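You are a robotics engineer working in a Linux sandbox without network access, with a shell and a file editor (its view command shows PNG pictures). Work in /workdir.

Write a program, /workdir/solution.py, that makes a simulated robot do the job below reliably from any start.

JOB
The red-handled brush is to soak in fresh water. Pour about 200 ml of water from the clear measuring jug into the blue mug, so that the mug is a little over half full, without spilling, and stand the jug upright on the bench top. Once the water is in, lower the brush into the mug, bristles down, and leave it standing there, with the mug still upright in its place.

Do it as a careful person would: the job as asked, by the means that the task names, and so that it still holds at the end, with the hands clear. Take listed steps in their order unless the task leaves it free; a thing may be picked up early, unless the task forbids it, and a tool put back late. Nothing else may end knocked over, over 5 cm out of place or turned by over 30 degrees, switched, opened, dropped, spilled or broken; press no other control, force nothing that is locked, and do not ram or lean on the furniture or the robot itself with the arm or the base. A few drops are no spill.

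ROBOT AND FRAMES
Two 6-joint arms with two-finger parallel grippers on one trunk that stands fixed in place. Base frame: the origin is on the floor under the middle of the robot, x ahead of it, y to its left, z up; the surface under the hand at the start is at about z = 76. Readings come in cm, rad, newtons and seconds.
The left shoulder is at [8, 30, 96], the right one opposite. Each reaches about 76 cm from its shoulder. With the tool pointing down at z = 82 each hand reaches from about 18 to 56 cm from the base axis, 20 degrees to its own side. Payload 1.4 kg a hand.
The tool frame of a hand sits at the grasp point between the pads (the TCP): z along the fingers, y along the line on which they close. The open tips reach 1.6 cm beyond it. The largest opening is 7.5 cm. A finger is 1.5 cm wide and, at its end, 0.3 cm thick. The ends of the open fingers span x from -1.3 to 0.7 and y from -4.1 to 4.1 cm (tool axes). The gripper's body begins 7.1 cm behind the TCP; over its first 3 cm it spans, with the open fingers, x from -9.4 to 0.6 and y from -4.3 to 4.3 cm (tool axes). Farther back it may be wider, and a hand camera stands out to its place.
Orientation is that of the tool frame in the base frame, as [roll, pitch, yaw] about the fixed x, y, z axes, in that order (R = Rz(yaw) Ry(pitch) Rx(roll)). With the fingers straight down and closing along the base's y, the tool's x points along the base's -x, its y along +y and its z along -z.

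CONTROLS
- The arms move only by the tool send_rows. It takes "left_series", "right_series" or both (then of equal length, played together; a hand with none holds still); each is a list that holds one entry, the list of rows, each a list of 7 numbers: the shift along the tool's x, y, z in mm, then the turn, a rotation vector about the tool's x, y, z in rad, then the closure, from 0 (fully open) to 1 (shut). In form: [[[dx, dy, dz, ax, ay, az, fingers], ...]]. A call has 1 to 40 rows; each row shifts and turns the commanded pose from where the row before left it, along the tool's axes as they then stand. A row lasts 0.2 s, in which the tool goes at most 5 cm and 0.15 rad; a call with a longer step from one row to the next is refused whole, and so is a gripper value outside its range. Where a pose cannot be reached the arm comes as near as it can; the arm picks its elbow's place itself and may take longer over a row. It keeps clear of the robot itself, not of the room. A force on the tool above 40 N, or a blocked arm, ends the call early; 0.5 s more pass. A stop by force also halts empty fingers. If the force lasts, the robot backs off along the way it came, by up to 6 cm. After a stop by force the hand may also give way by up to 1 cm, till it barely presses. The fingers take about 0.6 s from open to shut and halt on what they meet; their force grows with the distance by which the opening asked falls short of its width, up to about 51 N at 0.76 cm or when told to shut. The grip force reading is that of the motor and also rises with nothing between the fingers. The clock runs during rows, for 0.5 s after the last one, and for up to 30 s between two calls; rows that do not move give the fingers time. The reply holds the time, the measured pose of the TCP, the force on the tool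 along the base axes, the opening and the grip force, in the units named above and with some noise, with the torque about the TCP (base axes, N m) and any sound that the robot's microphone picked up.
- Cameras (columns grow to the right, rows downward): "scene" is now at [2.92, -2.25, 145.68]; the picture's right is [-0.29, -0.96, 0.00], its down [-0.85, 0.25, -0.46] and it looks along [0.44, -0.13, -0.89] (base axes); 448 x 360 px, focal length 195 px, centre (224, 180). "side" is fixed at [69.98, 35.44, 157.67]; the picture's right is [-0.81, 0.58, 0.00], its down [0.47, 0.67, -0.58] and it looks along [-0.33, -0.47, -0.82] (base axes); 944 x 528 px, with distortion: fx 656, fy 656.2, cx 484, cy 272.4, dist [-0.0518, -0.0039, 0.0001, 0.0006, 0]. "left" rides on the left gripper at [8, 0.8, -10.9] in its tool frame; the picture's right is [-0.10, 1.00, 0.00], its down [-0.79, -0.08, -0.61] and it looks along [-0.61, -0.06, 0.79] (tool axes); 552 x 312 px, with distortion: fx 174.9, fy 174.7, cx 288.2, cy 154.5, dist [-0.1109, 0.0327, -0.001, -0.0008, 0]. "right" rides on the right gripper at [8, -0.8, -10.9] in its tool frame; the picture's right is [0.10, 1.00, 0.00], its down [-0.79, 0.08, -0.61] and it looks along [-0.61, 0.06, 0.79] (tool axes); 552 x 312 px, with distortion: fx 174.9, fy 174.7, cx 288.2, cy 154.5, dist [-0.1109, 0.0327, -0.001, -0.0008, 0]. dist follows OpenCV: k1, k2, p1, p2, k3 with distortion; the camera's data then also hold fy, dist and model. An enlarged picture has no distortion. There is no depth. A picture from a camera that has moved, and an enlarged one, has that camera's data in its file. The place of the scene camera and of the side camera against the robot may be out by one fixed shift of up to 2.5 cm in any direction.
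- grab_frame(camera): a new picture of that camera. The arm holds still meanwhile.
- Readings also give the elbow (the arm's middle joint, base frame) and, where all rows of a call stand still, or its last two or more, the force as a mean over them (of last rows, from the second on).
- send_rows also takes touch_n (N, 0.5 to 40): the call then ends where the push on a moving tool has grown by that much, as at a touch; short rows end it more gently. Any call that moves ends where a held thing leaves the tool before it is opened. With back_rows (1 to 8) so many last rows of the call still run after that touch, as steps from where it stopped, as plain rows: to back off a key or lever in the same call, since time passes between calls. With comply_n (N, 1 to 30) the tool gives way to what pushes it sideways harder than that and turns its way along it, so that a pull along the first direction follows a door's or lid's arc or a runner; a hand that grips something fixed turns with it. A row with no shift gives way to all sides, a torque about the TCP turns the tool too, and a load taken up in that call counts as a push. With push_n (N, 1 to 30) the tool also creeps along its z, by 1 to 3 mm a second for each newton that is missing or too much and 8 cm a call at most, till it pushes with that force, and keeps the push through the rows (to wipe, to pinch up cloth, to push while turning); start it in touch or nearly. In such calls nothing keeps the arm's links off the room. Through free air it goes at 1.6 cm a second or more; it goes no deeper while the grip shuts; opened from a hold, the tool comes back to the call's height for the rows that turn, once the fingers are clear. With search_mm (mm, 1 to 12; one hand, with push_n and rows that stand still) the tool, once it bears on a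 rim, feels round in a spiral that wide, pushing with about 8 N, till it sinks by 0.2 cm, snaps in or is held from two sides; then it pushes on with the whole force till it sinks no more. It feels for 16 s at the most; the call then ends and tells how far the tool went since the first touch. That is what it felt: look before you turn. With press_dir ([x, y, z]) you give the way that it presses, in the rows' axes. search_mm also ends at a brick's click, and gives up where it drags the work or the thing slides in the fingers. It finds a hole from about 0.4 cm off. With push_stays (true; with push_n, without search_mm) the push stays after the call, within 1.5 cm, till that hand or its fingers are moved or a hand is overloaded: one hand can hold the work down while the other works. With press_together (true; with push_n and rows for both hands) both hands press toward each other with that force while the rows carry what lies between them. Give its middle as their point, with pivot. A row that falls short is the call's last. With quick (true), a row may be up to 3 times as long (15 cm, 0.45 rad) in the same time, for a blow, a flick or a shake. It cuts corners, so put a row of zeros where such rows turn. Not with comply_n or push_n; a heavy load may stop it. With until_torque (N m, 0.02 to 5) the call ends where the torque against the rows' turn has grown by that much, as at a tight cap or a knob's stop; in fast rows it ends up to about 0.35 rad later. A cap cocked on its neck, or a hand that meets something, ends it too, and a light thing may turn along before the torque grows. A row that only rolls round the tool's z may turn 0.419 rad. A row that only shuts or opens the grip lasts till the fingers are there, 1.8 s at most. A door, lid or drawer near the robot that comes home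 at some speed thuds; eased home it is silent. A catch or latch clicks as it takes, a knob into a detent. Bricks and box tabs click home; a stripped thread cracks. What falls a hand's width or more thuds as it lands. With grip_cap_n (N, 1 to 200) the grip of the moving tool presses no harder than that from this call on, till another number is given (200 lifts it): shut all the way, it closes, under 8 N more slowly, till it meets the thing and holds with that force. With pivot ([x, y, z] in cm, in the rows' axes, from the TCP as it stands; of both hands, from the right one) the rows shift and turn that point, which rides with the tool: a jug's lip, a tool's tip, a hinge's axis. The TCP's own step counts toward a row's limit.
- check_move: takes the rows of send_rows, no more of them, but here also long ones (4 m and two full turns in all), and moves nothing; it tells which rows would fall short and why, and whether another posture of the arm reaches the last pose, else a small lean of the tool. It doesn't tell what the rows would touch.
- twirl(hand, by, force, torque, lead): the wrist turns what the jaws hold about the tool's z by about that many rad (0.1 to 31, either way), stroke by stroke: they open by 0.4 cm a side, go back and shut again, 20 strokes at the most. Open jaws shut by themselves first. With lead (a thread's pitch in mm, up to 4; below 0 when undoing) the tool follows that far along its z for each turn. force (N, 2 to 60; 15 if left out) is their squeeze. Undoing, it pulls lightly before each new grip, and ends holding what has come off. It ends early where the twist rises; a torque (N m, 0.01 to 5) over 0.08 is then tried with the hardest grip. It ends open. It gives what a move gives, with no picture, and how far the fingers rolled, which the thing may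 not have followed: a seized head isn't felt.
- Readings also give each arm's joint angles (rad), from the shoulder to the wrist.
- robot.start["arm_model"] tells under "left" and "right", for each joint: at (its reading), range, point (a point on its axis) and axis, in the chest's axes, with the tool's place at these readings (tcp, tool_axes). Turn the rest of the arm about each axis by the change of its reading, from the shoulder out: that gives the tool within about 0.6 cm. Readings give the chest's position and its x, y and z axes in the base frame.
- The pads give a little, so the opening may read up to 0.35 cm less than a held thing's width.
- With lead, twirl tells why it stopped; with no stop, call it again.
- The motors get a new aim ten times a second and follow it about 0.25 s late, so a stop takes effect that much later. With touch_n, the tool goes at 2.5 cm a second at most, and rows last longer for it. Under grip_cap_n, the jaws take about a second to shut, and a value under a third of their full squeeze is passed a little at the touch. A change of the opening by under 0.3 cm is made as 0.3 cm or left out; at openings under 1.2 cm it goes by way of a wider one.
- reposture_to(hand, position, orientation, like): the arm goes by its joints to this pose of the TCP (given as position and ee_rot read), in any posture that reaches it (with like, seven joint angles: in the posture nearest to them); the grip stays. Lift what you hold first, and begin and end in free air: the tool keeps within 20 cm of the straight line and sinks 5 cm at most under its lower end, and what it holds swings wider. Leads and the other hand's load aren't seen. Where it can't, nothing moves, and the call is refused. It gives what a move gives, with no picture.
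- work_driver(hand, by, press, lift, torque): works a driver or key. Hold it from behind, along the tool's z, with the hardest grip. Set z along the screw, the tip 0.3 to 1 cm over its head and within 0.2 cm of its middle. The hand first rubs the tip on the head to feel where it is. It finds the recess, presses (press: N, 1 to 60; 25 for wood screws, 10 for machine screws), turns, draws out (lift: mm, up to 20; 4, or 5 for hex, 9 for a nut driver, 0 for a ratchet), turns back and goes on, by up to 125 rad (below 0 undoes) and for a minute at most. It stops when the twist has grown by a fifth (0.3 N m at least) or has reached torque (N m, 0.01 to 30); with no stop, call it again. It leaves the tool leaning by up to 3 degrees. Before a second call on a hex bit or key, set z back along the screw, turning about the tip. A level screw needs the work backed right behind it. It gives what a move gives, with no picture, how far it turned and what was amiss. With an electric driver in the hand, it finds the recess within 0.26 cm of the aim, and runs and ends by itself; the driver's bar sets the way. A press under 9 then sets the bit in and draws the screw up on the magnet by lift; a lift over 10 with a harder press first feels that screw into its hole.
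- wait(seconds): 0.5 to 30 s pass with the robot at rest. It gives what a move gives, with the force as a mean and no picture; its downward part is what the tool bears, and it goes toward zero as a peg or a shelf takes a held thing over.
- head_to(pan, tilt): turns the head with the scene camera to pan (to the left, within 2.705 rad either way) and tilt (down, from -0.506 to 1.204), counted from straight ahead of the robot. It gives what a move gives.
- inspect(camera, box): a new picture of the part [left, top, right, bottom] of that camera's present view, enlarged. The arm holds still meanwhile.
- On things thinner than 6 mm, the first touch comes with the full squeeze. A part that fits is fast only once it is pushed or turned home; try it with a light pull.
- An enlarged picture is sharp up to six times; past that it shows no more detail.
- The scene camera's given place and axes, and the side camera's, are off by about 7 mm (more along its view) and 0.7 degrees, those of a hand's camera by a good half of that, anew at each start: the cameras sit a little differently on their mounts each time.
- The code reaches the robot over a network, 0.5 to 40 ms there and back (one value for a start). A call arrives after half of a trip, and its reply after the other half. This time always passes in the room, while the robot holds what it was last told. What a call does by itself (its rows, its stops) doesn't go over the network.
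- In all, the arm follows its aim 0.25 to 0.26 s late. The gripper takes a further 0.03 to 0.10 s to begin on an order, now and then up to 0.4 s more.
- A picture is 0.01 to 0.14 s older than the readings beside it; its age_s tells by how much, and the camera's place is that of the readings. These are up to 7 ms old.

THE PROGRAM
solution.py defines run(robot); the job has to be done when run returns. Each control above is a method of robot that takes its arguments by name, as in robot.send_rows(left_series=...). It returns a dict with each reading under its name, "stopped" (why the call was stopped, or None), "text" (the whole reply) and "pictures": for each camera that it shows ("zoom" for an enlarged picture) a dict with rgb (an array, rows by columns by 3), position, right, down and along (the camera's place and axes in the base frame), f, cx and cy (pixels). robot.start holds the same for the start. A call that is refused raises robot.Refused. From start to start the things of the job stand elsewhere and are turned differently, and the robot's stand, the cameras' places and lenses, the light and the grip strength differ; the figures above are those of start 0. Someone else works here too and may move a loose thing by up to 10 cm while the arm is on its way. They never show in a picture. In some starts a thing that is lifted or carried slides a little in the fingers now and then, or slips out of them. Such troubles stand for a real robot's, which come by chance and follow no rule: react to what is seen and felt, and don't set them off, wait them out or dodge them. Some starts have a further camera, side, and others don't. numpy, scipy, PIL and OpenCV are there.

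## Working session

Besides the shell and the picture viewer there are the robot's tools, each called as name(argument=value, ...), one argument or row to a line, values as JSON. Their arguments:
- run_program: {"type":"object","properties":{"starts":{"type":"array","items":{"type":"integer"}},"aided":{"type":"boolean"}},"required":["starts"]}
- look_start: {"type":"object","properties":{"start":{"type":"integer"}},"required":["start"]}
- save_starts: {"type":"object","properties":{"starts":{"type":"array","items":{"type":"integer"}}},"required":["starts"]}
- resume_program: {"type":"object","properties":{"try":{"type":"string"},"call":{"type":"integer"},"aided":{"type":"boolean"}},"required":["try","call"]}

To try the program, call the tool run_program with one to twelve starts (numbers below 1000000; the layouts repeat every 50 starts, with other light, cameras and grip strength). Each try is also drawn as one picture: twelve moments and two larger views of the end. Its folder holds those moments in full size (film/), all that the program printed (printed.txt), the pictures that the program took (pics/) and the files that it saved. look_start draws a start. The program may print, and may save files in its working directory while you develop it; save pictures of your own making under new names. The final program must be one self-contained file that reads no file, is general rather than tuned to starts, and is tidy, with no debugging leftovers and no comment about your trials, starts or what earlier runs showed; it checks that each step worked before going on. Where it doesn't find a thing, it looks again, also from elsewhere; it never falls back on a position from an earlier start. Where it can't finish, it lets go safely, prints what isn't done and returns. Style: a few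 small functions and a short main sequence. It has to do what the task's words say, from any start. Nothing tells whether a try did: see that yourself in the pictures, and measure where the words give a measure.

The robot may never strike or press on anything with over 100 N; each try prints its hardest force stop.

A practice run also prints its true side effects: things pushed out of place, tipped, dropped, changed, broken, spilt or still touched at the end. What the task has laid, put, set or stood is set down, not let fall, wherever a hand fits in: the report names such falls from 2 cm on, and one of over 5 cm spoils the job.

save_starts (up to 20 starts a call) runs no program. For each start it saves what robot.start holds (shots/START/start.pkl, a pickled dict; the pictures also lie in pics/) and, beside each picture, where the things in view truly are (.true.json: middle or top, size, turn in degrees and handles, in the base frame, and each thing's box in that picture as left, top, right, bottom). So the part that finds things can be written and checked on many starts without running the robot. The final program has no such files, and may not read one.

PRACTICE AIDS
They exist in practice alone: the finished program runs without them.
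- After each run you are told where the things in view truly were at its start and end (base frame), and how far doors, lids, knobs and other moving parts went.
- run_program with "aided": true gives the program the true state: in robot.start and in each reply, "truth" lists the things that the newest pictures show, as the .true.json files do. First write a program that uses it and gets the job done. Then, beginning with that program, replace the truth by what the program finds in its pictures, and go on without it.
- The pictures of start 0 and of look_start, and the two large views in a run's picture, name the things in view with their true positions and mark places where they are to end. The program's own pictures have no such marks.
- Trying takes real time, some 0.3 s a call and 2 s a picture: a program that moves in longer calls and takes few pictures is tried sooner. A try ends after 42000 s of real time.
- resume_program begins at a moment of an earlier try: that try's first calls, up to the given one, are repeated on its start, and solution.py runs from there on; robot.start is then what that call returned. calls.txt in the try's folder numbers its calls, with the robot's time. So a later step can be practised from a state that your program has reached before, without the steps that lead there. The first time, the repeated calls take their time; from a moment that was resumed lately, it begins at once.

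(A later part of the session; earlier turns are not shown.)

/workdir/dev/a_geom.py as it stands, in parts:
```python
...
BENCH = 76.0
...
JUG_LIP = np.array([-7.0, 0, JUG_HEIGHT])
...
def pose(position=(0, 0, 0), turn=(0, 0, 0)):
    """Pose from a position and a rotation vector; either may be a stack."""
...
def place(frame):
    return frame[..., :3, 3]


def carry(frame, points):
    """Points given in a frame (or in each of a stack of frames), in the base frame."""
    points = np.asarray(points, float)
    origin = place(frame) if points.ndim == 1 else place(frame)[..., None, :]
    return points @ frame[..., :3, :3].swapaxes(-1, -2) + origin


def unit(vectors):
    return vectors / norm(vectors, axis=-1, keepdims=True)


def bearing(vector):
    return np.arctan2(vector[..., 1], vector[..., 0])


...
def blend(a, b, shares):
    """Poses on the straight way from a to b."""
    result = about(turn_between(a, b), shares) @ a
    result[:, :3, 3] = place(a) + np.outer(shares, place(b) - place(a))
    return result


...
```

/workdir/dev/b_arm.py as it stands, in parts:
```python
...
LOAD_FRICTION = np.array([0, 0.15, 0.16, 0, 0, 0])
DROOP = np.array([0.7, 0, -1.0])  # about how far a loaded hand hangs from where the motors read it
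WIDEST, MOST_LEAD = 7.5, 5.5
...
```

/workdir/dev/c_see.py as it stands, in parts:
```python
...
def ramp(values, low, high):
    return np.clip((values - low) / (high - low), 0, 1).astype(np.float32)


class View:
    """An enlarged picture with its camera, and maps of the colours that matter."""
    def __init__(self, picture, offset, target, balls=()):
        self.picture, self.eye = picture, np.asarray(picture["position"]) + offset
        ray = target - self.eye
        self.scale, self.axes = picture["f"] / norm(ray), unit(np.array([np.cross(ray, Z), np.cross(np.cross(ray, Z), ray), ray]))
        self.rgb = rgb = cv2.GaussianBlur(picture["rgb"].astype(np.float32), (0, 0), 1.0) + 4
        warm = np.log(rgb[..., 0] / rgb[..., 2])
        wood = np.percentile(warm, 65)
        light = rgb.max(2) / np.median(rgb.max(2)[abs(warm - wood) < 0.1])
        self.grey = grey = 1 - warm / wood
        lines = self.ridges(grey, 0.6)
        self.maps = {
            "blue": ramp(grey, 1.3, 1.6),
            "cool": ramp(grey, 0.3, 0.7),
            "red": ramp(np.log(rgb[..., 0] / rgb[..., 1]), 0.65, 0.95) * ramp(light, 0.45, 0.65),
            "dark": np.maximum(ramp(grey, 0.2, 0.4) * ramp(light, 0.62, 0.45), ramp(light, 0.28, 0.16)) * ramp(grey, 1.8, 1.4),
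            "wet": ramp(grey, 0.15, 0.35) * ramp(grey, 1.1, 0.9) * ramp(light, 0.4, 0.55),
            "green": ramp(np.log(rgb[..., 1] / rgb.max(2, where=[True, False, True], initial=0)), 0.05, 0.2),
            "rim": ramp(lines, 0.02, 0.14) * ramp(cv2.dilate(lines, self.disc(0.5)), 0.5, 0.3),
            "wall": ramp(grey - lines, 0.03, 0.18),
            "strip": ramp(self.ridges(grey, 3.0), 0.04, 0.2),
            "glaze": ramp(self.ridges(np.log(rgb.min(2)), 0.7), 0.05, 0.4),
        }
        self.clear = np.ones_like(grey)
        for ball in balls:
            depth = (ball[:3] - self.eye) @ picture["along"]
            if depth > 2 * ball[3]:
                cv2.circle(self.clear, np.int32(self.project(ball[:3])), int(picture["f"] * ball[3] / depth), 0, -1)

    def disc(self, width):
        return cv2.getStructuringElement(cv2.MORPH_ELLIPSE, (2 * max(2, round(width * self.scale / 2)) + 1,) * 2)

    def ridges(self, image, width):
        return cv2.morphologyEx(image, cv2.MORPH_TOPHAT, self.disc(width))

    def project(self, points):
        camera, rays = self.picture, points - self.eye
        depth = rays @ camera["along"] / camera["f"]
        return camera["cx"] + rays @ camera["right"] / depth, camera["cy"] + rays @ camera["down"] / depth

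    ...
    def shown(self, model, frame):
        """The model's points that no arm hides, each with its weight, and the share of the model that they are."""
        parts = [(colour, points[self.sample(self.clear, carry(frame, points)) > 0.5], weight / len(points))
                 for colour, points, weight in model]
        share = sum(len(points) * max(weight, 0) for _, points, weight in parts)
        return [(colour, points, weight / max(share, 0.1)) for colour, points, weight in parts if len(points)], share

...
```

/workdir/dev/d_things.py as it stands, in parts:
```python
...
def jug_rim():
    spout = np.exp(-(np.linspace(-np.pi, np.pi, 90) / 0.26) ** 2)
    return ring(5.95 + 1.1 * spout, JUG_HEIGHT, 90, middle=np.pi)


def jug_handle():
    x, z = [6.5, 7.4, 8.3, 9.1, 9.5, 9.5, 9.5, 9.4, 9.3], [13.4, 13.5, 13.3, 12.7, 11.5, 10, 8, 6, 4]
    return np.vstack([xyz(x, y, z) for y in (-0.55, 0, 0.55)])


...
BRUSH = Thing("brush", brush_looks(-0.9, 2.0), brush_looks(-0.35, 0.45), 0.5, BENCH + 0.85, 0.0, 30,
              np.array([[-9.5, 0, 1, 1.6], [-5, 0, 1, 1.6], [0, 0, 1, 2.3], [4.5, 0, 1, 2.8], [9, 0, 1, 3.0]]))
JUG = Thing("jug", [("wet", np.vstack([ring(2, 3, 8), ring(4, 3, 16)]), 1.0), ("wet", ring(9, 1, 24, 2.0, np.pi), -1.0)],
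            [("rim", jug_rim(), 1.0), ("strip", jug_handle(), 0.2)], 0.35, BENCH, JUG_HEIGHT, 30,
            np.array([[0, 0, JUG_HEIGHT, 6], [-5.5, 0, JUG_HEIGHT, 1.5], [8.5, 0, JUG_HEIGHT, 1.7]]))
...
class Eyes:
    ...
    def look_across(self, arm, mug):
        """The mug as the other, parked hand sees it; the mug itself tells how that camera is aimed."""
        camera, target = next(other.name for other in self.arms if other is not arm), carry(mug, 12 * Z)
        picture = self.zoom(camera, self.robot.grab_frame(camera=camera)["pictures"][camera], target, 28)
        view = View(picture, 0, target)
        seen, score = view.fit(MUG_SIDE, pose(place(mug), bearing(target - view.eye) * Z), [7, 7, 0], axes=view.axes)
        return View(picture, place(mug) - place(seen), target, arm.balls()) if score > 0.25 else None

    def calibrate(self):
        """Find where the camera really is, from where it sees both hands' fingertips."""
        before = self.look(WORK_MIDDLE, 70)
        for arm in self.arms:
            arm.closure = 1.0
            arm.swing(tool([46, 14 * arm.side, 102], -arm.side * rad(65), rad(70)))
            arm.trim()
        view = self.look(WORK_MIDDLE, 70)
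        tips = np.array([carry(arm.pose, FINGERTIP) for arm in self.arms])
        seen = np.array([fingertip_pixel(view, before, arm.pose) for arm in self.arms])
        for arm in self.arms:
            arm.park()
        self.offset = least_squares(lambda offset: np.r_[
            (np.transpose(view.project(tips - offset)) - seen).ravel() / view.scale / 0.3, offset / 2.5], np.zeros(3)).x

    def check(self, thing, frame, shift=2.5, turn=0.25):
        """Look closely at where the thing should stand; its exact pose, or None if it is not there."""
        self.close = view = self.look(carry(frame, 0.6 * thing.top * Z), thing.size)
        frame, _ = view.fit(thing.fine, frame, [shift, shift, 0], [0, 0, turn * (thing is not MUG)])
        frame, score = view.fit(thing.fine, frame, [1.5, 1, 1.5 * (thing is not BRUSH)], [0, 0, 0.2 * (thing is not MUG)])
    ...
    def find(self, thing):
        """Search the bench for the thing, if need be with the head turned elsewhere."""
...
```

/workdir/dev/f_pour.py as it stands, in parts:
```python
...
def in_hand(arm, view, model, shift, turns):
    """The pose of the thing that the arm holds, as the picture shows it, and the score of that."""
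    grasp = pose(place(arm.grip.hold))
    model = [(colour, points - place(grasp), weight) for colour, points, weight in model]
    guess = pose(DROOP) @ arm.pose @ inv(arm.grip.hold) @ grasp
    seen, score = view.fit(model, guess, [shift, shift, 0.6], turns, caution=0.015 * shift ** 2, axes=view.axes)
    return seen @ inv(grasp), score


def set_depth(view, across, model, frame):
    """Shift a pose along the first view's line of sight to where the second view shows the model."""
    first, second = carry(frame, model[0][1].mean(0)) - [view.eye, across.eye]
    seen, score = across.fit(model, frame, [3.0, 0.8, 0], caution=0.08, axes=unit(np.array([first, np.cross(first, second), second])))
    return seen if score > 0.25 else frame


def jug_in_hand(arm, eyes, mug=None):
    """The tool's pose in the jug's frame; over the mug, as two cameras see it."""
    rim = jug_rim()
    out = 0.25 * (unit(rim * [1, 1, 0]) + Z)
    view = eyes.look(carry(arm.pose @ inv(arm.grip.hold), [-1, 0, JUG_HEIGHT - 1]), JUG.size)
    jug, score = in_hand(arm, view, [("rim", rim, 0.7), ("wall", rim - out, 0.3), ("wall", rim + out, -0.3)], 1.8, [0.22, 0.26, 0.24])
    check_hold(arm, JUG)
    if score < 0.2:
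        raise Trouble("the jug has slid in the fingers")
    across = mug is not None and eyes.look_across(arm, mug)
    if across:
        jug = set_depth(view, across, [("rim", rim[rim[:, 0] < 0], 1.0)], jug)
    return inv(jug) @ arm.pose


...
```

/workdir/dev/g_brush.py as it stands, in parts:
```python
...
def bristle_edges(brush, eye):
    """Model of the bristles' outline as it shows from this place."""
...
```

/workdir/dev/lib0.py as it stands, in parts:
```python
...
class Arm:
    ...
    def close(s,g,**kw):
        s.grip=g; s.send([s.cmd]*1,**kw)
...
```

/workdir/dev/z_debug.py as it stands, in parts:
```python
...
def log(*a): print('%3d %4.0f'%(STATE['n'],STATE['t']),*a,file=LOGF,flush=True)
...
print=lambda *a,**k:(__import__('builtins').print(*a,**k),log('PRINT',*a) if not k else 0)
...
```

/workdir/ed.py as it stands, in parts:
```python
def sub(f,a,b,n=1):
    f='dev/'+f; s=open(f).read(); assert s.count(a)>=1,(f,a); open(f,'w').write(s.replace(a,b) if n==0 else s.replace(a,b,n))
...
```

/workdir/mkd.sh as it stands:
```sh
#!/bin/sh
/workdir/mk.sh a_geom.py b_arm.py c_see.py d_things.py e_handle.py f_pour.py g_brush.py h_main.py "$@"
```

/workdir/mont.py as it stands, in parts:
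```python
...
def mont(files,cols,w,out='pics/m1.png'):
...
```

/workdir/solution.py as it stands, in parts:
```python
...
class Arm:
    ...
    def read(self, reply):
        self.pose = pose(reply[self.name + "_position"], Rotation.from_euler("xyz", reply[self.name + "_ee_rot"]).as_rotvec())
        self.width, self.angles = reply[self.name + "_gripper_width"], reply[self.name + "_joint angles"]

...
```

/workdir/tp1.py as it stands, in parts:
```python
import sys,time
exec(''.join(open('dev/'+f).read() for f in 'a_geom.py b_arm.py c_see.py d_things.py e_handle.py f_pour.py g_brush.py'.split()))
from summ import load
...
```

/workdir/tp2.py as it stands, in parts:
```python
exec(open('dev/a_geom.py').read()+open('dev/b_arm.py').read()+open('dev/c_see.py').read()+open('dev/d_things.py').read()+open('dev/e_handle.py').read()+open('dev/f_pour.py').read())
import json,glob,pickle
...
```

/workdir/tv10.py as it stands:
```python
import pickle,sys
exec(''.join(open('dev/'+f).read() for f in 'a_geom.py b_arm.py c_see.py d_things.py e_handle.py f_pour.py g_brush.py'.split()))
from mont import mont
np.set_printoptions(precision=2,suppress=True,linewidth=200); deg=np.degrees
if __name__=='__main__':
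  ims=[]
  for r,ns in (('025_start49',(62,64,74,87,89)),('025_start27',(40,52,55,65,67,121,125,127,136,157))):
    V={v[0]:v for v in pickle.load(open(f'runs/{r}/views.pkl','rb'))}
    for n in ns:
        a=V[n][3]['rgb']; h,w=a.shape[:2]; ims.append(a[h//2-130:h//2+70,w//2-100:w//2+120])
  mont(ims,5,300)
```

```bash
cd /workdir; head -12 runs/032_start20/log.txt | cut -c1-170; cat tv13.py; cat > tv20.py <<'E'
from tv10 import *
import glob,re
S={}
_f=View.fit
def fit(*a,**k):
    r=_f(*a,**k); S['s']=r[1]; return r
View.fit=fit
def retrue(T,guess):
    c,h=[1.55,0,7.25],[9.62,0,8.0]
    def f(x):
        P=pose(x[:3])@guess@pose(turn=x[3:]); return np.r_[(carry(P,c)-carry(T,c))/.04,(carry(P,h)-carry(T,h))/.04,x[3:]/.1]
    x=least_squares(f,np.zeros(6)+1e-3).x
    return pose(x[:3])@guess@pose(turn=x[3:])
def load(r):
    V={v[0]:v for v in pickle.load(open(r+'/views.pkl','rb'))}; D=pickle.load(open(r+'/data.pkl','rb')); delta=None; k=0; out=[]
    for l in open(r+'/log.txt'):
        m=re.match(r'\s*(\d+)\s+\d+ check (\w+) s\S+ \((.*?)\) true-est',l)
        if m:
            n,name,p=int(m[1]),m[2],np.array(m[3].split(),float); _,off,(tg,sz),pic=V[n]; fr=pose(p[:3],rad(p[3])*Z); eye=np.array(pic['position'])+off
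            if name=='mug': mug=fr
            if name=='jug' and delta is None:
                v=View(pic,off,tg); f2,s=v.fit(JUG.fine,fr,[.5,.5,6],[0,0,.1],axes=v.axes); ray=np.array([46,0,102.])-eye; delta=-(place(f2)[2]-BENCH)*ray/ray[2]
        if ' inhand ' in l:
            d=D[k]; k+=1; p=carry(mug,9.5*Z); q=eye+delta+(p-eye)*(p[2]-eye[2]-delta[2])/(p-eye)[2]
            out.append((d,delta,pose(q-p)@mug))
    return out
def inh(d,view,model,shift,turns,depth,caution=None):
    grasp = pose(place(d['hold'])); model = [(c, p - place(grasp), w) for c, p, w in model]
    guess = pose(DROOP) @ d['pose'] @ inv(d['hold']) @ grasp
    seen, score = view.fit(model, guess, [shift, shift, depth], turns, caution=0.015 * shift ** 2 if caution is None else caution, axes=view.axes)
    return seen @ inv(grasp), score, (place(seen)-place(guess))@view.axes.T
rim=jug_rim(); out=0.25*(unit(rim*[1,1,0])+Z); JM=[("rim", rim, 0.7), ("wall", rim - out, 0.3), ("wall", rim + out, -0.3)]
if __name__=='__main__':
  E=[]
  for r in sorted(glob.glob('runs/030_*')+glob.glob('runs/032_*')):
    for d,delta,mug in load(r):
        if abs(d['hold'][2,3])<3 or 'across' not in d or d['T'] is None: continue
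        h=View(d['view'],d['offset']+delta,d['target'],d['balls']); dm=place(d['M'])-place(mug); row=[];e=[]
        for depth in (.6,3):
            fr,s,sh=inh(d,h,JM,1.8,[.22,.26,.24],depth); T=retrue(d['T'],fr); e.append(carry(T,JUG_LIP)-carry(fr,JUG_LIP)-dm)
            row.append('s%.2f %s %s'%(s,sh.round(1),e[-1].round(1)))
        E.append(e); print(r[5:],*row,sep=' | ')
  E=np.array(E); print(E.mean(0),E.std(0),abs(E).max(0))
E
python tv20.py
```

```text
 18   32 offset [-1.  1. -2.]
 20   32 check mug s0.88 (58.1 5.4 76.0 25) true-est pt [-0.1 -0.  -0. ] rot [ 0. -0.  4.] tilt 0
 22   32 check jug s0.50 (45.4 -23.6 76.0 -40) true-est pt [-1.2 -4.9 -0.1] rot [ 0. -0. 41.] tilt 0
 22   32 level 6.85
 23   32 mug 0 ml t 31.9 
 23   32 pour plan side1/15 100
 23   32 shift right rim-131/25 [10.6  9.6  0. ] -36
 27   38 confirm jug s0.33 share 0.72 true-est pt [-1.2 -4.9 -0.1]
 30   42 confirm jug s0.40 share 0.52 true-est pt [-1.2 -4.9 -0.1]
 32   45 held jug rim-131/25 w1.18 err [ 0.  -0.  -0.2] true-est pt [-1.3 -4.5  0.2] rot [-1. -1. 37.] tilt 1
 34   48 held jug rim-131/25 w1.18 err [0.1 0.1 0. ] true-est pt [-1.3 -4.6  0.1] rot [-1. -1. 38.] tilt 1
 45   68 check mug s0.89 (58.1 5.4 76.0 25) true-est pt [-0.1 -0.  -0. ] rot [ 0. -0.  4.] tilt 0
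from tv10 import *
import glob,json,re,os
from PIL import Image
def loadpic(f):
    j=json.load(open(f[:-4]+'.json')); p={k:(np.array(v) if isinstance(v,list) else v) for k,v in j.items()}; p['rgb']=np.array(Image.open(f).convert('RGB')); return p
def cases(runs):
  for r in runs:
    L=open(r+'/log.txt').read().split('\n'); mugs=[]; M=None
    for l in L:
        m=re.search(r'check mug s\S+ \((\S+) (\S+) \S+ (\S+)\)',l)
        if m: M=pose([float(m[1]),float(m[2]),76],Z*rad(float(m[3])))
        if ' across ' in l: mugs.append(M)
    fs=sorted(glob.glob(r+'/pics/*.png')); zs=[fs[i+1] for i,f in enumerate(fs) if f.endswith(('left.png','right.png')) and '000_' not in f]
    assert len(zs)==len(mugs),(r,zs)
    for f,M in zip(zs,mugs): yield f,loadpic(f),M
if __name__=='__main__':
  ims=[]
  for f,p,mug in cases(['runs/030_start%d'%s for s in (12,31,40,22,7,42)]):
    target=carry(mug,12*Z); view,axes=View(p,0,target),[p[a] for a in ('right','down','along')]
    r,s0=view.fit(MUG.rough,pose(place(mug),bearing(target-view.eye)*Z),[8,8,0],axes=axes)
    s,sc=view.fit(MUG.fine,r,[1.8,1.8,0],axes=axes)
    a=p['rgb'].copy()
    for P,c in ((r,(255,0,255)),(s,(255,255,0))):
        for u,w in np.transpose(view.project(carry(P,ring(3.68,9.5,20)))): cv2.circle(a,(int(u),int(w)),1,c,-1)
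    cv2.putText(a,'%s %.2f %.2f'%(f[14:-9],s0,sc),(5,20),0,.7,(255,255,255),2)
    if sc<.3 or 'start7' in f or 'start42' in f: ims.append(a)
  mont(ims,4,400)
030_start14 | s0.50 [-0.3 -0.1  0.1] [-0.1  0.3 -0.2] | s0.50 [-0.3 -0.1  0.5] [-0.   0.3 -0.3]
030_start15 | s0.54 [-0.1  0.6 -0. ] [-0.6  0.2  0.4] | s0.55 [-0.1  0.6 -0.6] [ 0.2  0.2 -0.2]
030_start15 | s0.54 [-0.   0.5 -0.1] [-0.1  0.3 -0. ] | s0.55 [ 0.   0.5 -0.5] [ 0.3  0.3 -0.3]
030_start19 | s0.41 [ 0.1  0.7 -0.1] [-1.4  0.3  0.6] | s0.45 [-0.   0.8 -1.5] [ 0.3 -0.  -0.4]
030_start22 | s0.37 [ 0.3  0.3 -0. ] [-0.5  0.4  0.5] | s0.39 [ 0.4  0.2 -1.2] [ 0.3  0.3 -0.2]
030_start31 | s0.45 [-0.4  0.4 -0. ] [ 0.6  0.3 -0.4] | s0.45 [-0.4  0.4 -0.3] [ 0.7  0.3 -0.5]
030_start39 | s0.40 [-0.5  0.8 -0.1] [-0.8  0.3  0.7] | s0.43 [-0.5  0.7 -1.5] [ 0.2  0.4 -0.2]
030_start42 | s0.33 [-0.5  0.2  0. ] [-1.3  0.1  0.8] | s0.33 [-0.5  0.1 -0.2] [-1.2  0.1  0.7]
030_start7 | s0.35 [-0.   0.4 -0.1] [-1.   0.4  0.4] | s0.35 [-0.   0.4 -0.5] [-0.6  0.4  0.1]
032_start18 | s0.39 [-0.7  0.7 -0. ] [0.  0.3 0.1] | s0.39 [-0.6  0.8 -0.1] [ 0.3  0.3 -0.1]
032_start20 | s0.39 [ 0.2  0.8 -0.1] [0.2 0.4 0.1] | s0.42 [ 0.4  0.4 -1.2] [ 0.3  0.3 -0.3]
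032_start21 | s0.53 [-0.4  0.5 -0.1] [0.3 0.3 0.2] | s0.54 [-0.1  0.3 -0.9] [0.2 0.1 0.1]
032_start23 | s0.52 [-0.4  0.3 -0.1] [-0.   0.3 -0.1] | s0.53 [-0.3  0.3 -0.8] [ 0.4  0.2 -0.4]
032_start25 | s0.52 [-0.7  0.3 -0.2] [-0.1  0.3 -0.2] | s0.56 [-0.5  0.2 -1.3] [ 0.5  0.2 -0.8]
032_start26 | s0.40 [-0.3  0.3 -0.1] [-1.   0.3  0.7] | s0.41 [-0.3  0.4 -0.8] [-0.1  0.3  0.1]
032_start28 | s0.41 [-0.5  0.5 -0.1] [-0.7  0.3  0.2] | s0.44 [-0.4  0.5 -1.2] [ 0.2  0.3 -0.4]
032_start32 | s0.37 [0.2 0.2 0. ] [-1.5  0.2  1.3] | s0.38 [ 0.3  0.1 -1. ] [-0.6  0.2  0.7]
[[-0.46  0.28  0.29]
 [ 0.08  0.25 -0.13]] [[0.61 0.08 0.43]
 [0.45 0.11 0.38]] [[1.47 0.43 1.31]
 [1.16 0.4  0.8 ]]
```

```bash
cd /workdir; cat > tv21.py <<'E'
from tv10 import *
V={v[0]:v for v in pickle.load(open('runs/032_start20/views.pkl','rb'))}
_,off,(tg,sz),pic=V[22]; v=View(pic,off,tg); a=cv2.resize(pic['rgb'],None,fx=2,fy=2,interpolation=cv2.INTER_CUBIC); b=a.copy()
for P,c in ((pose([45.4,-23.6,76],rad(-40)*Z),(255,0,0)),):
    for p in np.transpose(v.project(carry(P,np.vstack([jug_rim(),jug_handle()])))): cv2.circle(b,np.int32(p*2+.5),1,c,-1)
for yaw in (-40,-20,0):
    f,s=v.fit(JUG.fine,pose([45.4,-23.6,76],rad(yaw)*Z),[1.5,1.5,2.5],[0,0,.1]); print(place(f),deg(bearing(f[:3,0])),s,[v.score(v.shown([m],f)[0],f[None],.05) for m in JUG.fine])
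m=[cv2.resize(np.uint8(np.dstack([v.maps[k]]*3)*255),None,fx=2,fy=2) for k in('rim','strip')]
mont([a,b]+m,2,700)
E
python tv21.py; cat tv15.py
```

```text
[ 46.41 -24.21  74.67] -39.6381970095293 0.5007239878177643 [array([0.44]), array([0.79])]
[ 46.44 -24.24  74.62] -14.270364752923587 0.40845018438994884 [array([0.47]), array([0.12])]
[ 46.36 -24.18  74.71] 0.3991320247961376 0.5523116812109947 [array([0.52]), array([0.7])]
from tv10 import *
import re,glob
TH={'jug':JUG,'mug':MUG,'brush':BRUSH}; S={}
_f=View.fit
def fit(*a,**k):
    r=_f(*a,**k); S['s']=r[1]; return r
View.fit=fit
class E(Eyes):
    def __init__(s,x): s.x=x
    def look(s,*a): return View(s.x[3],s.x[1],s.x[2][0])
R={}
for r in sorted(sum([glob.glob('runs/%s_*'%k) for k in sys.argv[2:]],[])):
    V={v[0]:v for v in pickle.load(open(r+'/views.pkl','rb'))}; last=None
    for l in open(r+'/log.txt'):
        m=re.match(r'\s*(\d+)\s+\d+ check (\w+) s(\S+) \((\S+) (\S+) \S+ (\S+)\) true-est pt \[(.*?)\]',l)
        if not m or m[2] not in sys.argv[1]: continue
        n=int(m[1]); th=TH[m[2]]; P=pose([float(m[4]),float(m[5]),th.rest],Z*rad(float(m[6]))); pt={'jug':JUG_LIP,'mug':[0,0,9.5],'brush':[11,0,0]}[m[2]]
        if last is not None and norm(place(P)-last)<.5: continue
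        last=place(P); true=carry(P,pt)+np.array(m[7].split(),float); x=V[n-1]; v=View(x[3],x[1],x[2][0])
        ro,s0=v.fit(th.rough,pose(x[2][0]),[28,38,0],[0,0,np.pi*(th is BRUSH)])
        F=E(V[n]).check(th,ro,3.5,np.pi if th is JUG else .25)
        e=None if F is None else true-carry(F,pt); R.setdefault(m[2],[]).append([*(place(ro)-place(P))[:2],s0,S['s'],float(m[3]),*([9,9] if e is None else e[:2])])
        if e is None or norm(e)>1 or norm(place(ro)-place(P))>2.5: print(r,n,m[2],np.array(R[m[2]][-1]))
for k,v in R.items(): v=np.array(v); print(k,len(v),'\n',v.mean(0),'\n',v.min(0),'\n',v.max(0))
```

View /workdir/pics/m1.png

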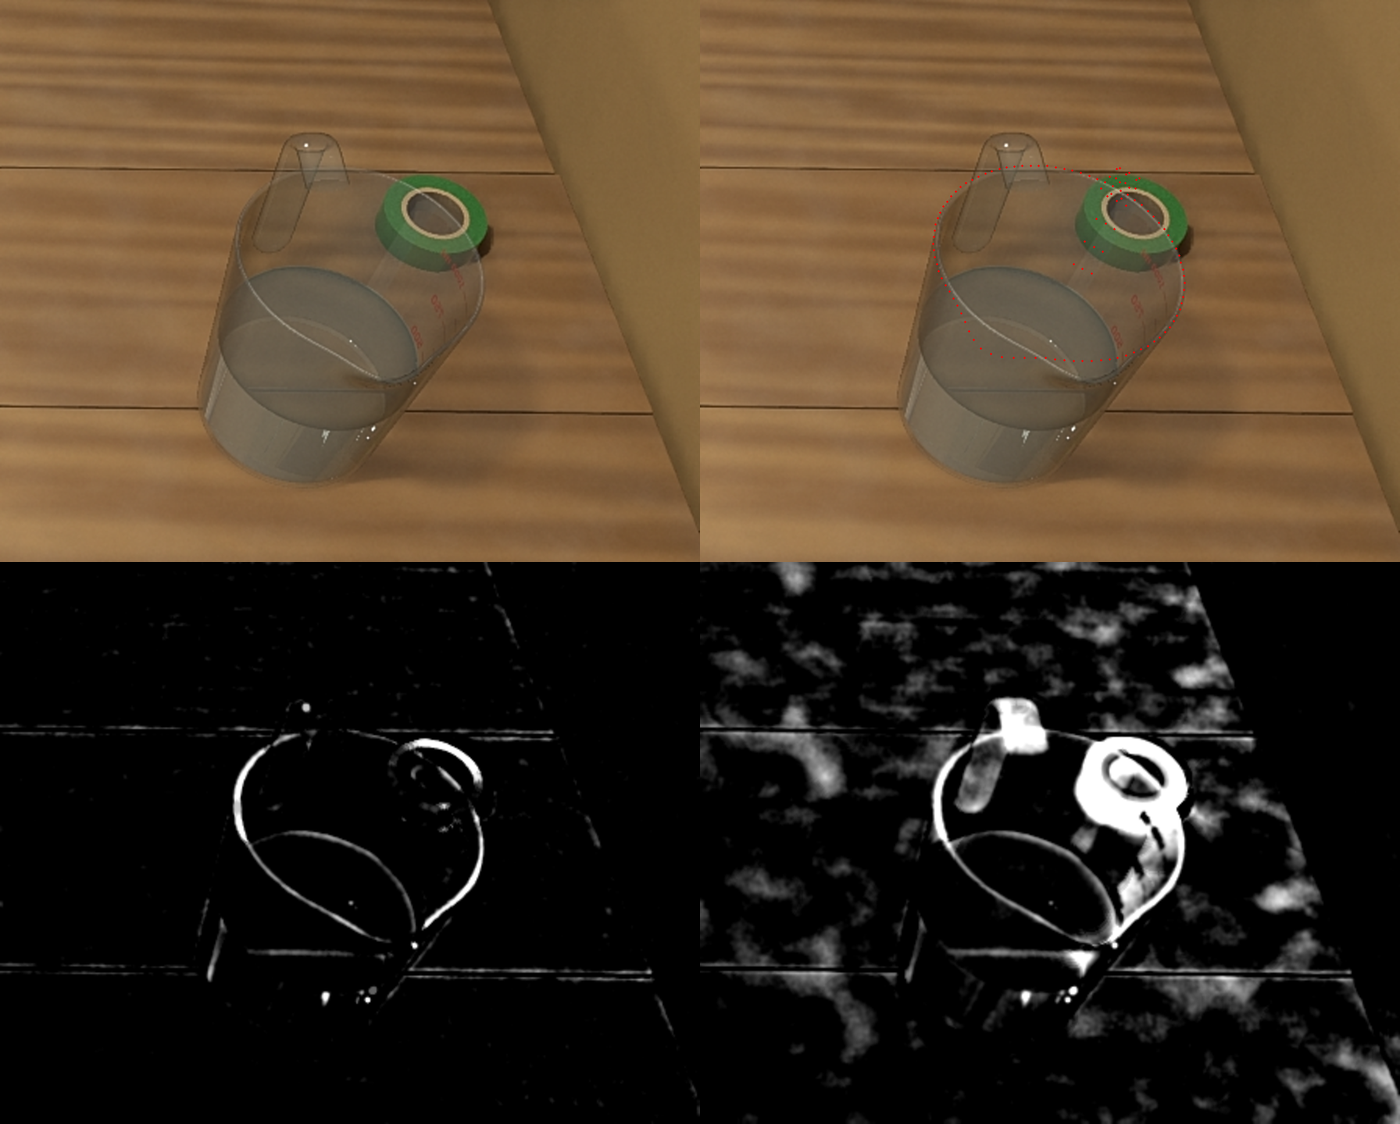

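```bash
cd /workdir; cp -r dev dev_bak4; cat > p10.py <<'E'
from ed import *
sub('dev/c_see.py','''        lines = self.ridges(grey, 0.6)
''','''        lines = self.ridges(grey, 0.6)
        green = ramp(np.log(rgb[..., 1] / rgb[..., ::2].max(2)), 0.05, 0.2)
''')
sub('dev/c_see.py','''"green": ramp(np.log(rgb[..., 1] / rgb.max(2, where=[True, False, True], initial=0)), 0.05, 0.2),''','''"green": green,''')
sub('dev/c_see.py','''"strip": ramp(self.ridges(grey, 3.0), 0.04, 0.2),''','''"strip": ramp(self.ridges(grey, 3.0), 0.04, 0.2) * (1 - cv2.dilate(green, self.disc(2.0))),''')
sub('dev/d_things.py','''        """Find where the camera really is, from where it sees both hands' fingertips."""''','''        """Find where the camera really is: its line from both hands' fingertips, its distance from the jug's size."""''')
sub('dev/d_things.py','''offset / 2.5], np.zeros(3)).x
''','''offset / 2.5], np.zeros(3)).x
        jug = self.find(JUG)
        seen, _ = self.close.fit(JUG.fine, jug, [0.5, 0.5, 5], [0, 0, 0.1], axes=self.close.axes)
        line = tips.mean(0) - self.close.eye
        self.offset = self.offset + line * (BENCH - place(seen)[2]) / line[2]
''')
E
cat ed.py; python p10.py; python tv21.py; cat > tv22.py <<'E'
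from tv20 import *
class E(Eyes):
    def __init__(s,p): s.p=p; s.arms=[A,B]; s.robot=s
    def zoom(s,*a): return s.p
    def grab_frame(s,camera): return {'pictures':{camera:None}}
class A: balls=lambda:np.zeros((0,4))
class B: name='x'
R={True:[],False:[]}
for r in sorted(glob.glob('runs/030_*')+glob.glob('runs/032_*')):
    for d,delta,mug in load(r):
        if 'across' not in d or d['T'] is None: continue
        br=abs(d['hold'][2,3])<3; pt=[11,0,0] if br else JUG_LIP
        h=View(d['view'],d['offset']+delta,d['target'],d['balls']); dm=place(d['M'])-place(mug); row=[];e=[]
        v=E(d['across']).look_across(A,mug)
        for depth in (.6,2.8 if br else 1.8,3):
            fr,s,sh=inh(d,h,BRUSH.fine,2.8,[.1,.6,.05],depth) if br else inh(d,h,JM,1.8,[.22,.26,.24],depth)
            T=d['T'] if br else retrue(d['T'],fr); e.append(carry(T,pt)-carry(fr,pt)-dm)
            g=set_depth(h,v,bristle_edges(fr,v.eye) if br else [("rim", rim[rim[:, 0] < 0], 1.0)],fr) if v else fr
            e.append(carry(T,pt)-carry(g,pt)-dm)
        R[br].append(e+[sh])
        if not br: print(r[5:],'s%.2f'%s,*[x.round(1) for x in e[2:]])
for k,v in R.items():
    v=np.array(v); print('brush' if k else 'jug',len(v)); print(np.hstack([v.mean(0),v.std(0),abs(v).max(0)]))
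E
python tv22.py
```

```text
def sub(f,a,b,n=1):
    f='dev/'+f; s=open(f).read(); assert s.count(a)>=1,(f,a); open(f,'w').write(s.replace(a,b) if n==0 else s.replace(a,b,n))
def cut(f,a,b,new):
    f='dev/'+f; s=open(f).read(); i=s.index(a); j=len(s) if b is None else s.index(b,i); open(f,'w').write(s[:i]+new+s[j:])
[ 46.41 -24.21  74.67] -39.6381970095293 0.5007239878177643 [array([0.44]), array([0.79])]
[ 46.44 -24.24  74.62] -14.270364752923587 0.40845018438994884 [array([0.47]), array([0.12])]
[ 46.36 -24.18  74.71] 0.3991320247961376 0.5523116812109947 [array([0.52]), array([0.7])]
030_start14 s0.50 [-0.1  0.3 -0.2] [-0.6  0.3  0.4] [-0.   0.3 -0.3] [-0.6  0.3  0.4]
030_start15 s0.55 [-0.1  0.2  0.1] [0.6 0.4 0.2] [ 0.2  0.2 -0.2] [0.7 0.5 0.2]
030_start15 s0.55 [ 0.1  0.3 -0.1] [0.8 0.6 0.1] [ 0.3  0.3 -0.3] [0.9 0.6 0.1]
030_start19 s0.45 [-0.2  0.  -0. ] [-0.4  0.1  0.2] [ 0.3 -0.  -0.4] [-0.3  0.1  0.2]
030_start22 s0.39 [-0.3  0.4  0.3] [-0.7  0.2  0.2] [ 0.3  0.3 -0.2] [-0.7  0.2  0.2]
030_start31 s0.45 [ 0.6  0.3 -0.4] [ 0.6  0.3 -0.4] [ 0.7  0.3 -0.5] [ 0.7  0.3 -0.5]
030_start39 s0.43 [-0.5  0.3  0.4] [0.5 0.7 0.5] [ 0.2  0.4 -0.2] [0.6 0.7 0.4]
030_start42 s0.33 [-1.   0.1  0.6] [-0.   0.3  0.2] [-1.2  0.1  0.7] [-0.1  0.3  0.2]
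030_start7 s0.35 [-1.   0.4  0.4] [-0.6  0.4  0.1] [-0.6  0.4  0.1] [-0.6  0.4  0.1]
032_start18 s0.39 [0.1 0.3 0. ] [-0.5  0.1  0.2] [ 0.3  0.3 -0.1] [-0.4  0.2  0.2]
032_start20 s0.42 [-0.1  0.3  0. ] [-0.6  0.2  0.2] [ 0.3  0.3 -0.3] [-0.5  0.3  0.2]
032_start21 s0.54 [0.4 0.2 0.1] [-0.9  0.1  0.3] [0.2 0.1 0.1] [-1.1 -0.1  0.3]
032_start23 s0.53 [ 0.3  0.3 -0.3] [-0.1  0.3  0.2] [ 0.4  0.2 -0.4] [-0.2  0.3  0.3]
032_start25 s0.56 [ 0.5  0.2 -0.8] [0.5 0.4 0.2] [ 0.5  0.2 -0.8] [0.5 0.4 0.3]
032_start26 s0.41 [-0.9  0.3  0.6] [0.1 0.5 0.4] [-0.1  0.3  0.1] [0.3 0.5 0.4]
032_start28 s0.44 [-0.3  0.3  0. ] [0.3 0.5 0.2] [ 0.2  0.3 -0.4] [0.3 0.5 0.3]
032_start32 s0.38 [-1.   0.2  1. ] [-0.9 -0.1  0.1] [-0.6  0.2  0.7] [-0.9 -0.1  0.1]
brush 35
[[-0.36  0.18  0.18  1.06  0.21  0.98  1.86  0.64  2.08]
 [-0.12  0.15  0.07  0.43  0.21  0.19  1.21  0.56  0.55]
 [-0.35  0.17  0.17  0.99  0.2   0.9   2.03  0.59  1.82]
 [-0.12  0.14  0.06  0.43  0.21  0.18  1.19  0.58  0.54]
 [-0.28  0.18  0.12  1.02  0.2   0.92  2.16  0.57  1.92]
 [-0.12  0.15  0.06  0.43  0.21  0.17  1.19  0.57  0.54]
 [ 0.22 -0.18 -0.1   0.34  0.66  0.49  0.83  1.58  1.09]]
jug 17
[[-0.46  0.28  0.29  0.61  0.08  0.43  1.47  0.43  1.31]
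 [-0.16  0.33  0.21  0.56  0.19  0.18  0.98  0.75  0.45]
 [-0.2   0.26  0.1   0.51  0.09  0.41  1.05  0.37  0.98]
 [-0.12  0.32  0.2   0.56  0.2   0.18  0.92  0.75  0.48]
 [ 0.08  0.25 -0.13  0.45  0.11  0.38  1.16  0.4   0.8 ]
 [-0.08  0.32  0.2   0.61  0.21  0.21  1.12  0.72  0.54]
 [-0.18  0.39 -0.77  0.3   0.24  0.52  0.61  0.83  1.54]]Traceback (most recent call last):
  File "/workdir/p10.py", line 2, in <module>
    sub('dev/c_see.py','''        lines = self.ridges(grey, 0.6)
    ~~~^^^^^^^^^^^^^^^^^^^^^^^^^^^^^^^^^^^^^^^^^^^^^^^^^^^^^^^^^
    ''','''        lines = self.ridges(grey, 0.6)
    ^^^^^^^^^^^^^^^^^^^^^^^^^^^^^^^^^^^^^^^^^^^^^
            green = ramp(np.log(rgb[..., 1] / rgb[..., ::2].max(2)), 0.05, 0.2)
            ^^^^^^^^^^^^^^^^^^^^^^^^^^^^^^^^^^^^^^^^^^^^^^^^^^^^^^^^^^^^^^^^^^^
    ''')
    ^^^^
  File "/workdir/ed.py", line 2, in sub
    f='dev/'+f; s=open(f).read(); assert s.count(a)>=1,(f,a); open(f,'w').write(s.replace(a,b) if n==0 else s.replace(a,b,n))
                  ~~~~^^^
FileNotFoundError: [Errno 2] No such file or directory: 'dev/dev/c_see.py'
```

```bash
cd /workdir; sed -i "s#'dev/#'#" p10.py; cat >> p10.py <<'E'
sub('f_pour.py','[shift, shift, 0.6], turns','[shift, shift, 3.0], turns')
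sub('f_pour.py','''        jug = set_depth(view, across, [("rim", rim[rim[:, 0] < 0], 1.0)], jug)
''','''        jug, = blend(jug, set_depth(view, across, [("rim", rim[rim[:, 0] < 0], 1.0)], jug), [0.5])
''')
sub('b_arm.py','DROOP = np.array([0.7, 0, -1.0])','DROOP = np.array([0.3, 0, -0.8])')
E
python p10.py; python tv21.py; python tv15.py jug 030 032 & python tv22.py | tail -18; wait
```

```text
[ 46.28 -24.13  74.78] -44.96996687215773 0.388074092566967 [array([0.44]), array([0.13])]
[ 46.43 -24.23  74.63] -14.270364752892766 0.4084829520434141 [array([0.47]), array([0.12])]
[ 46.36 -24.18  74.71] 0.3991320247961376 0.5523116812109947 [array([0.52]), array([0.7])]
runs/030_start14 22 jug [ 2.45 -1.62  0.97  0.62  0.63 -0.28  0.13]
runs/030_start19 22 jug [ 2.16 -1.63  0.98  0.64  0.64  0.21  0.15]
runs/030_start40 22 jug [ 2.6  -2.01  0.95  0.64  0.63  0.28 -0.01]
runs/032_start18 144 jug [ 2.46 -1.06  1.    0.58  0.58 -0.43  0.72]
runs/032_start20 22 jug [ 2.84 -1.78  1.    0.55  0.5   0.46 -0.37]
runs/032_start25 22 jug [ 2.38 -0.94  1.    0.59  0.59  0.06 -0.32]
runs/032_start26 22 jug [ 2.55 -1.51  1.    0.61  0.61  0.14  0.06]
jug 51 
 [ 1.12 -0.43  1.    0.6   0.59 -0.08  0.22] 
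 [-1.39 -2.01  0.95  0.47  0.45 -0.93 -0.42] 
 [2.84 0.73 1.   0.7  0.71 0.46 0.86]
032_start28 s0.44 [ 0.1  0.3 -0.3] [0.4 0.5 0.2] [ 0.3  0.3 -0.5] [0.4 0.5 0.3]
032_start32 s0.38 [-0.8  0.2  0.8] [-0.9 -0.1  0.1] [-0.1  0.2  0.2] [-0.8 -0.   0.2]
brush 35
[[-0.07  0.21 -0.07  1.06  0.23  0.97  2.13  0.75  2.38]
 [-0.11  0.16  0.07  0.43  0.22  0.18  1.21  0.58  0.53]
 [-0.03  0.21 -0.09  0.98  0.23  0.9   2.13  0.78  2.21]
 [-0.1   0.17  0.06  0.44  0.22  0.18  1.21  0.57  0.53]
 [-0.02  0.21 -0.1   0.99  0.22  0.9   2.19  0.71  2.28]
 [-0.1   0.18  0.04  0.43  0.22  0.18  1.21  0.57  0.56]
 [ 0.22 -0.11 -0.06  0.34  0.67  0.45  0.81  1.48  0.87]]
jug 17
[[-0.26  0.26  0.12  0.53  0.09  0.44  1.1   0.38  1.01]
 [-0.14  0.31  0.2   0.63  0.22  0.25  1.32  0.76  0.69]
 [ 0.01  0.25 -0.07  0.44  0.11  0.38  0.89  0.41  0.8 ]
 [-0.08  0.31  0.2   0.62  0.22  0.24  1.24  0.72  0.68]
 [ 0.26  0.25 -0.27  0.38  0.12  0.32  0.92  0.46  0.92]
 [-0.07  0.32  0.22  0.6   0.21  0.21  1.13  0.69  0.51]
 [-0.16  0.49 -0.64  0.29  0.22  0.55  0.5   0.88  1.49]]
```

```bash
cd /workdir; ./mkd.sh z_debug.py; python -c "import ast;ast.parse(open('solution.py').read())"
```

```text
(no output)
```

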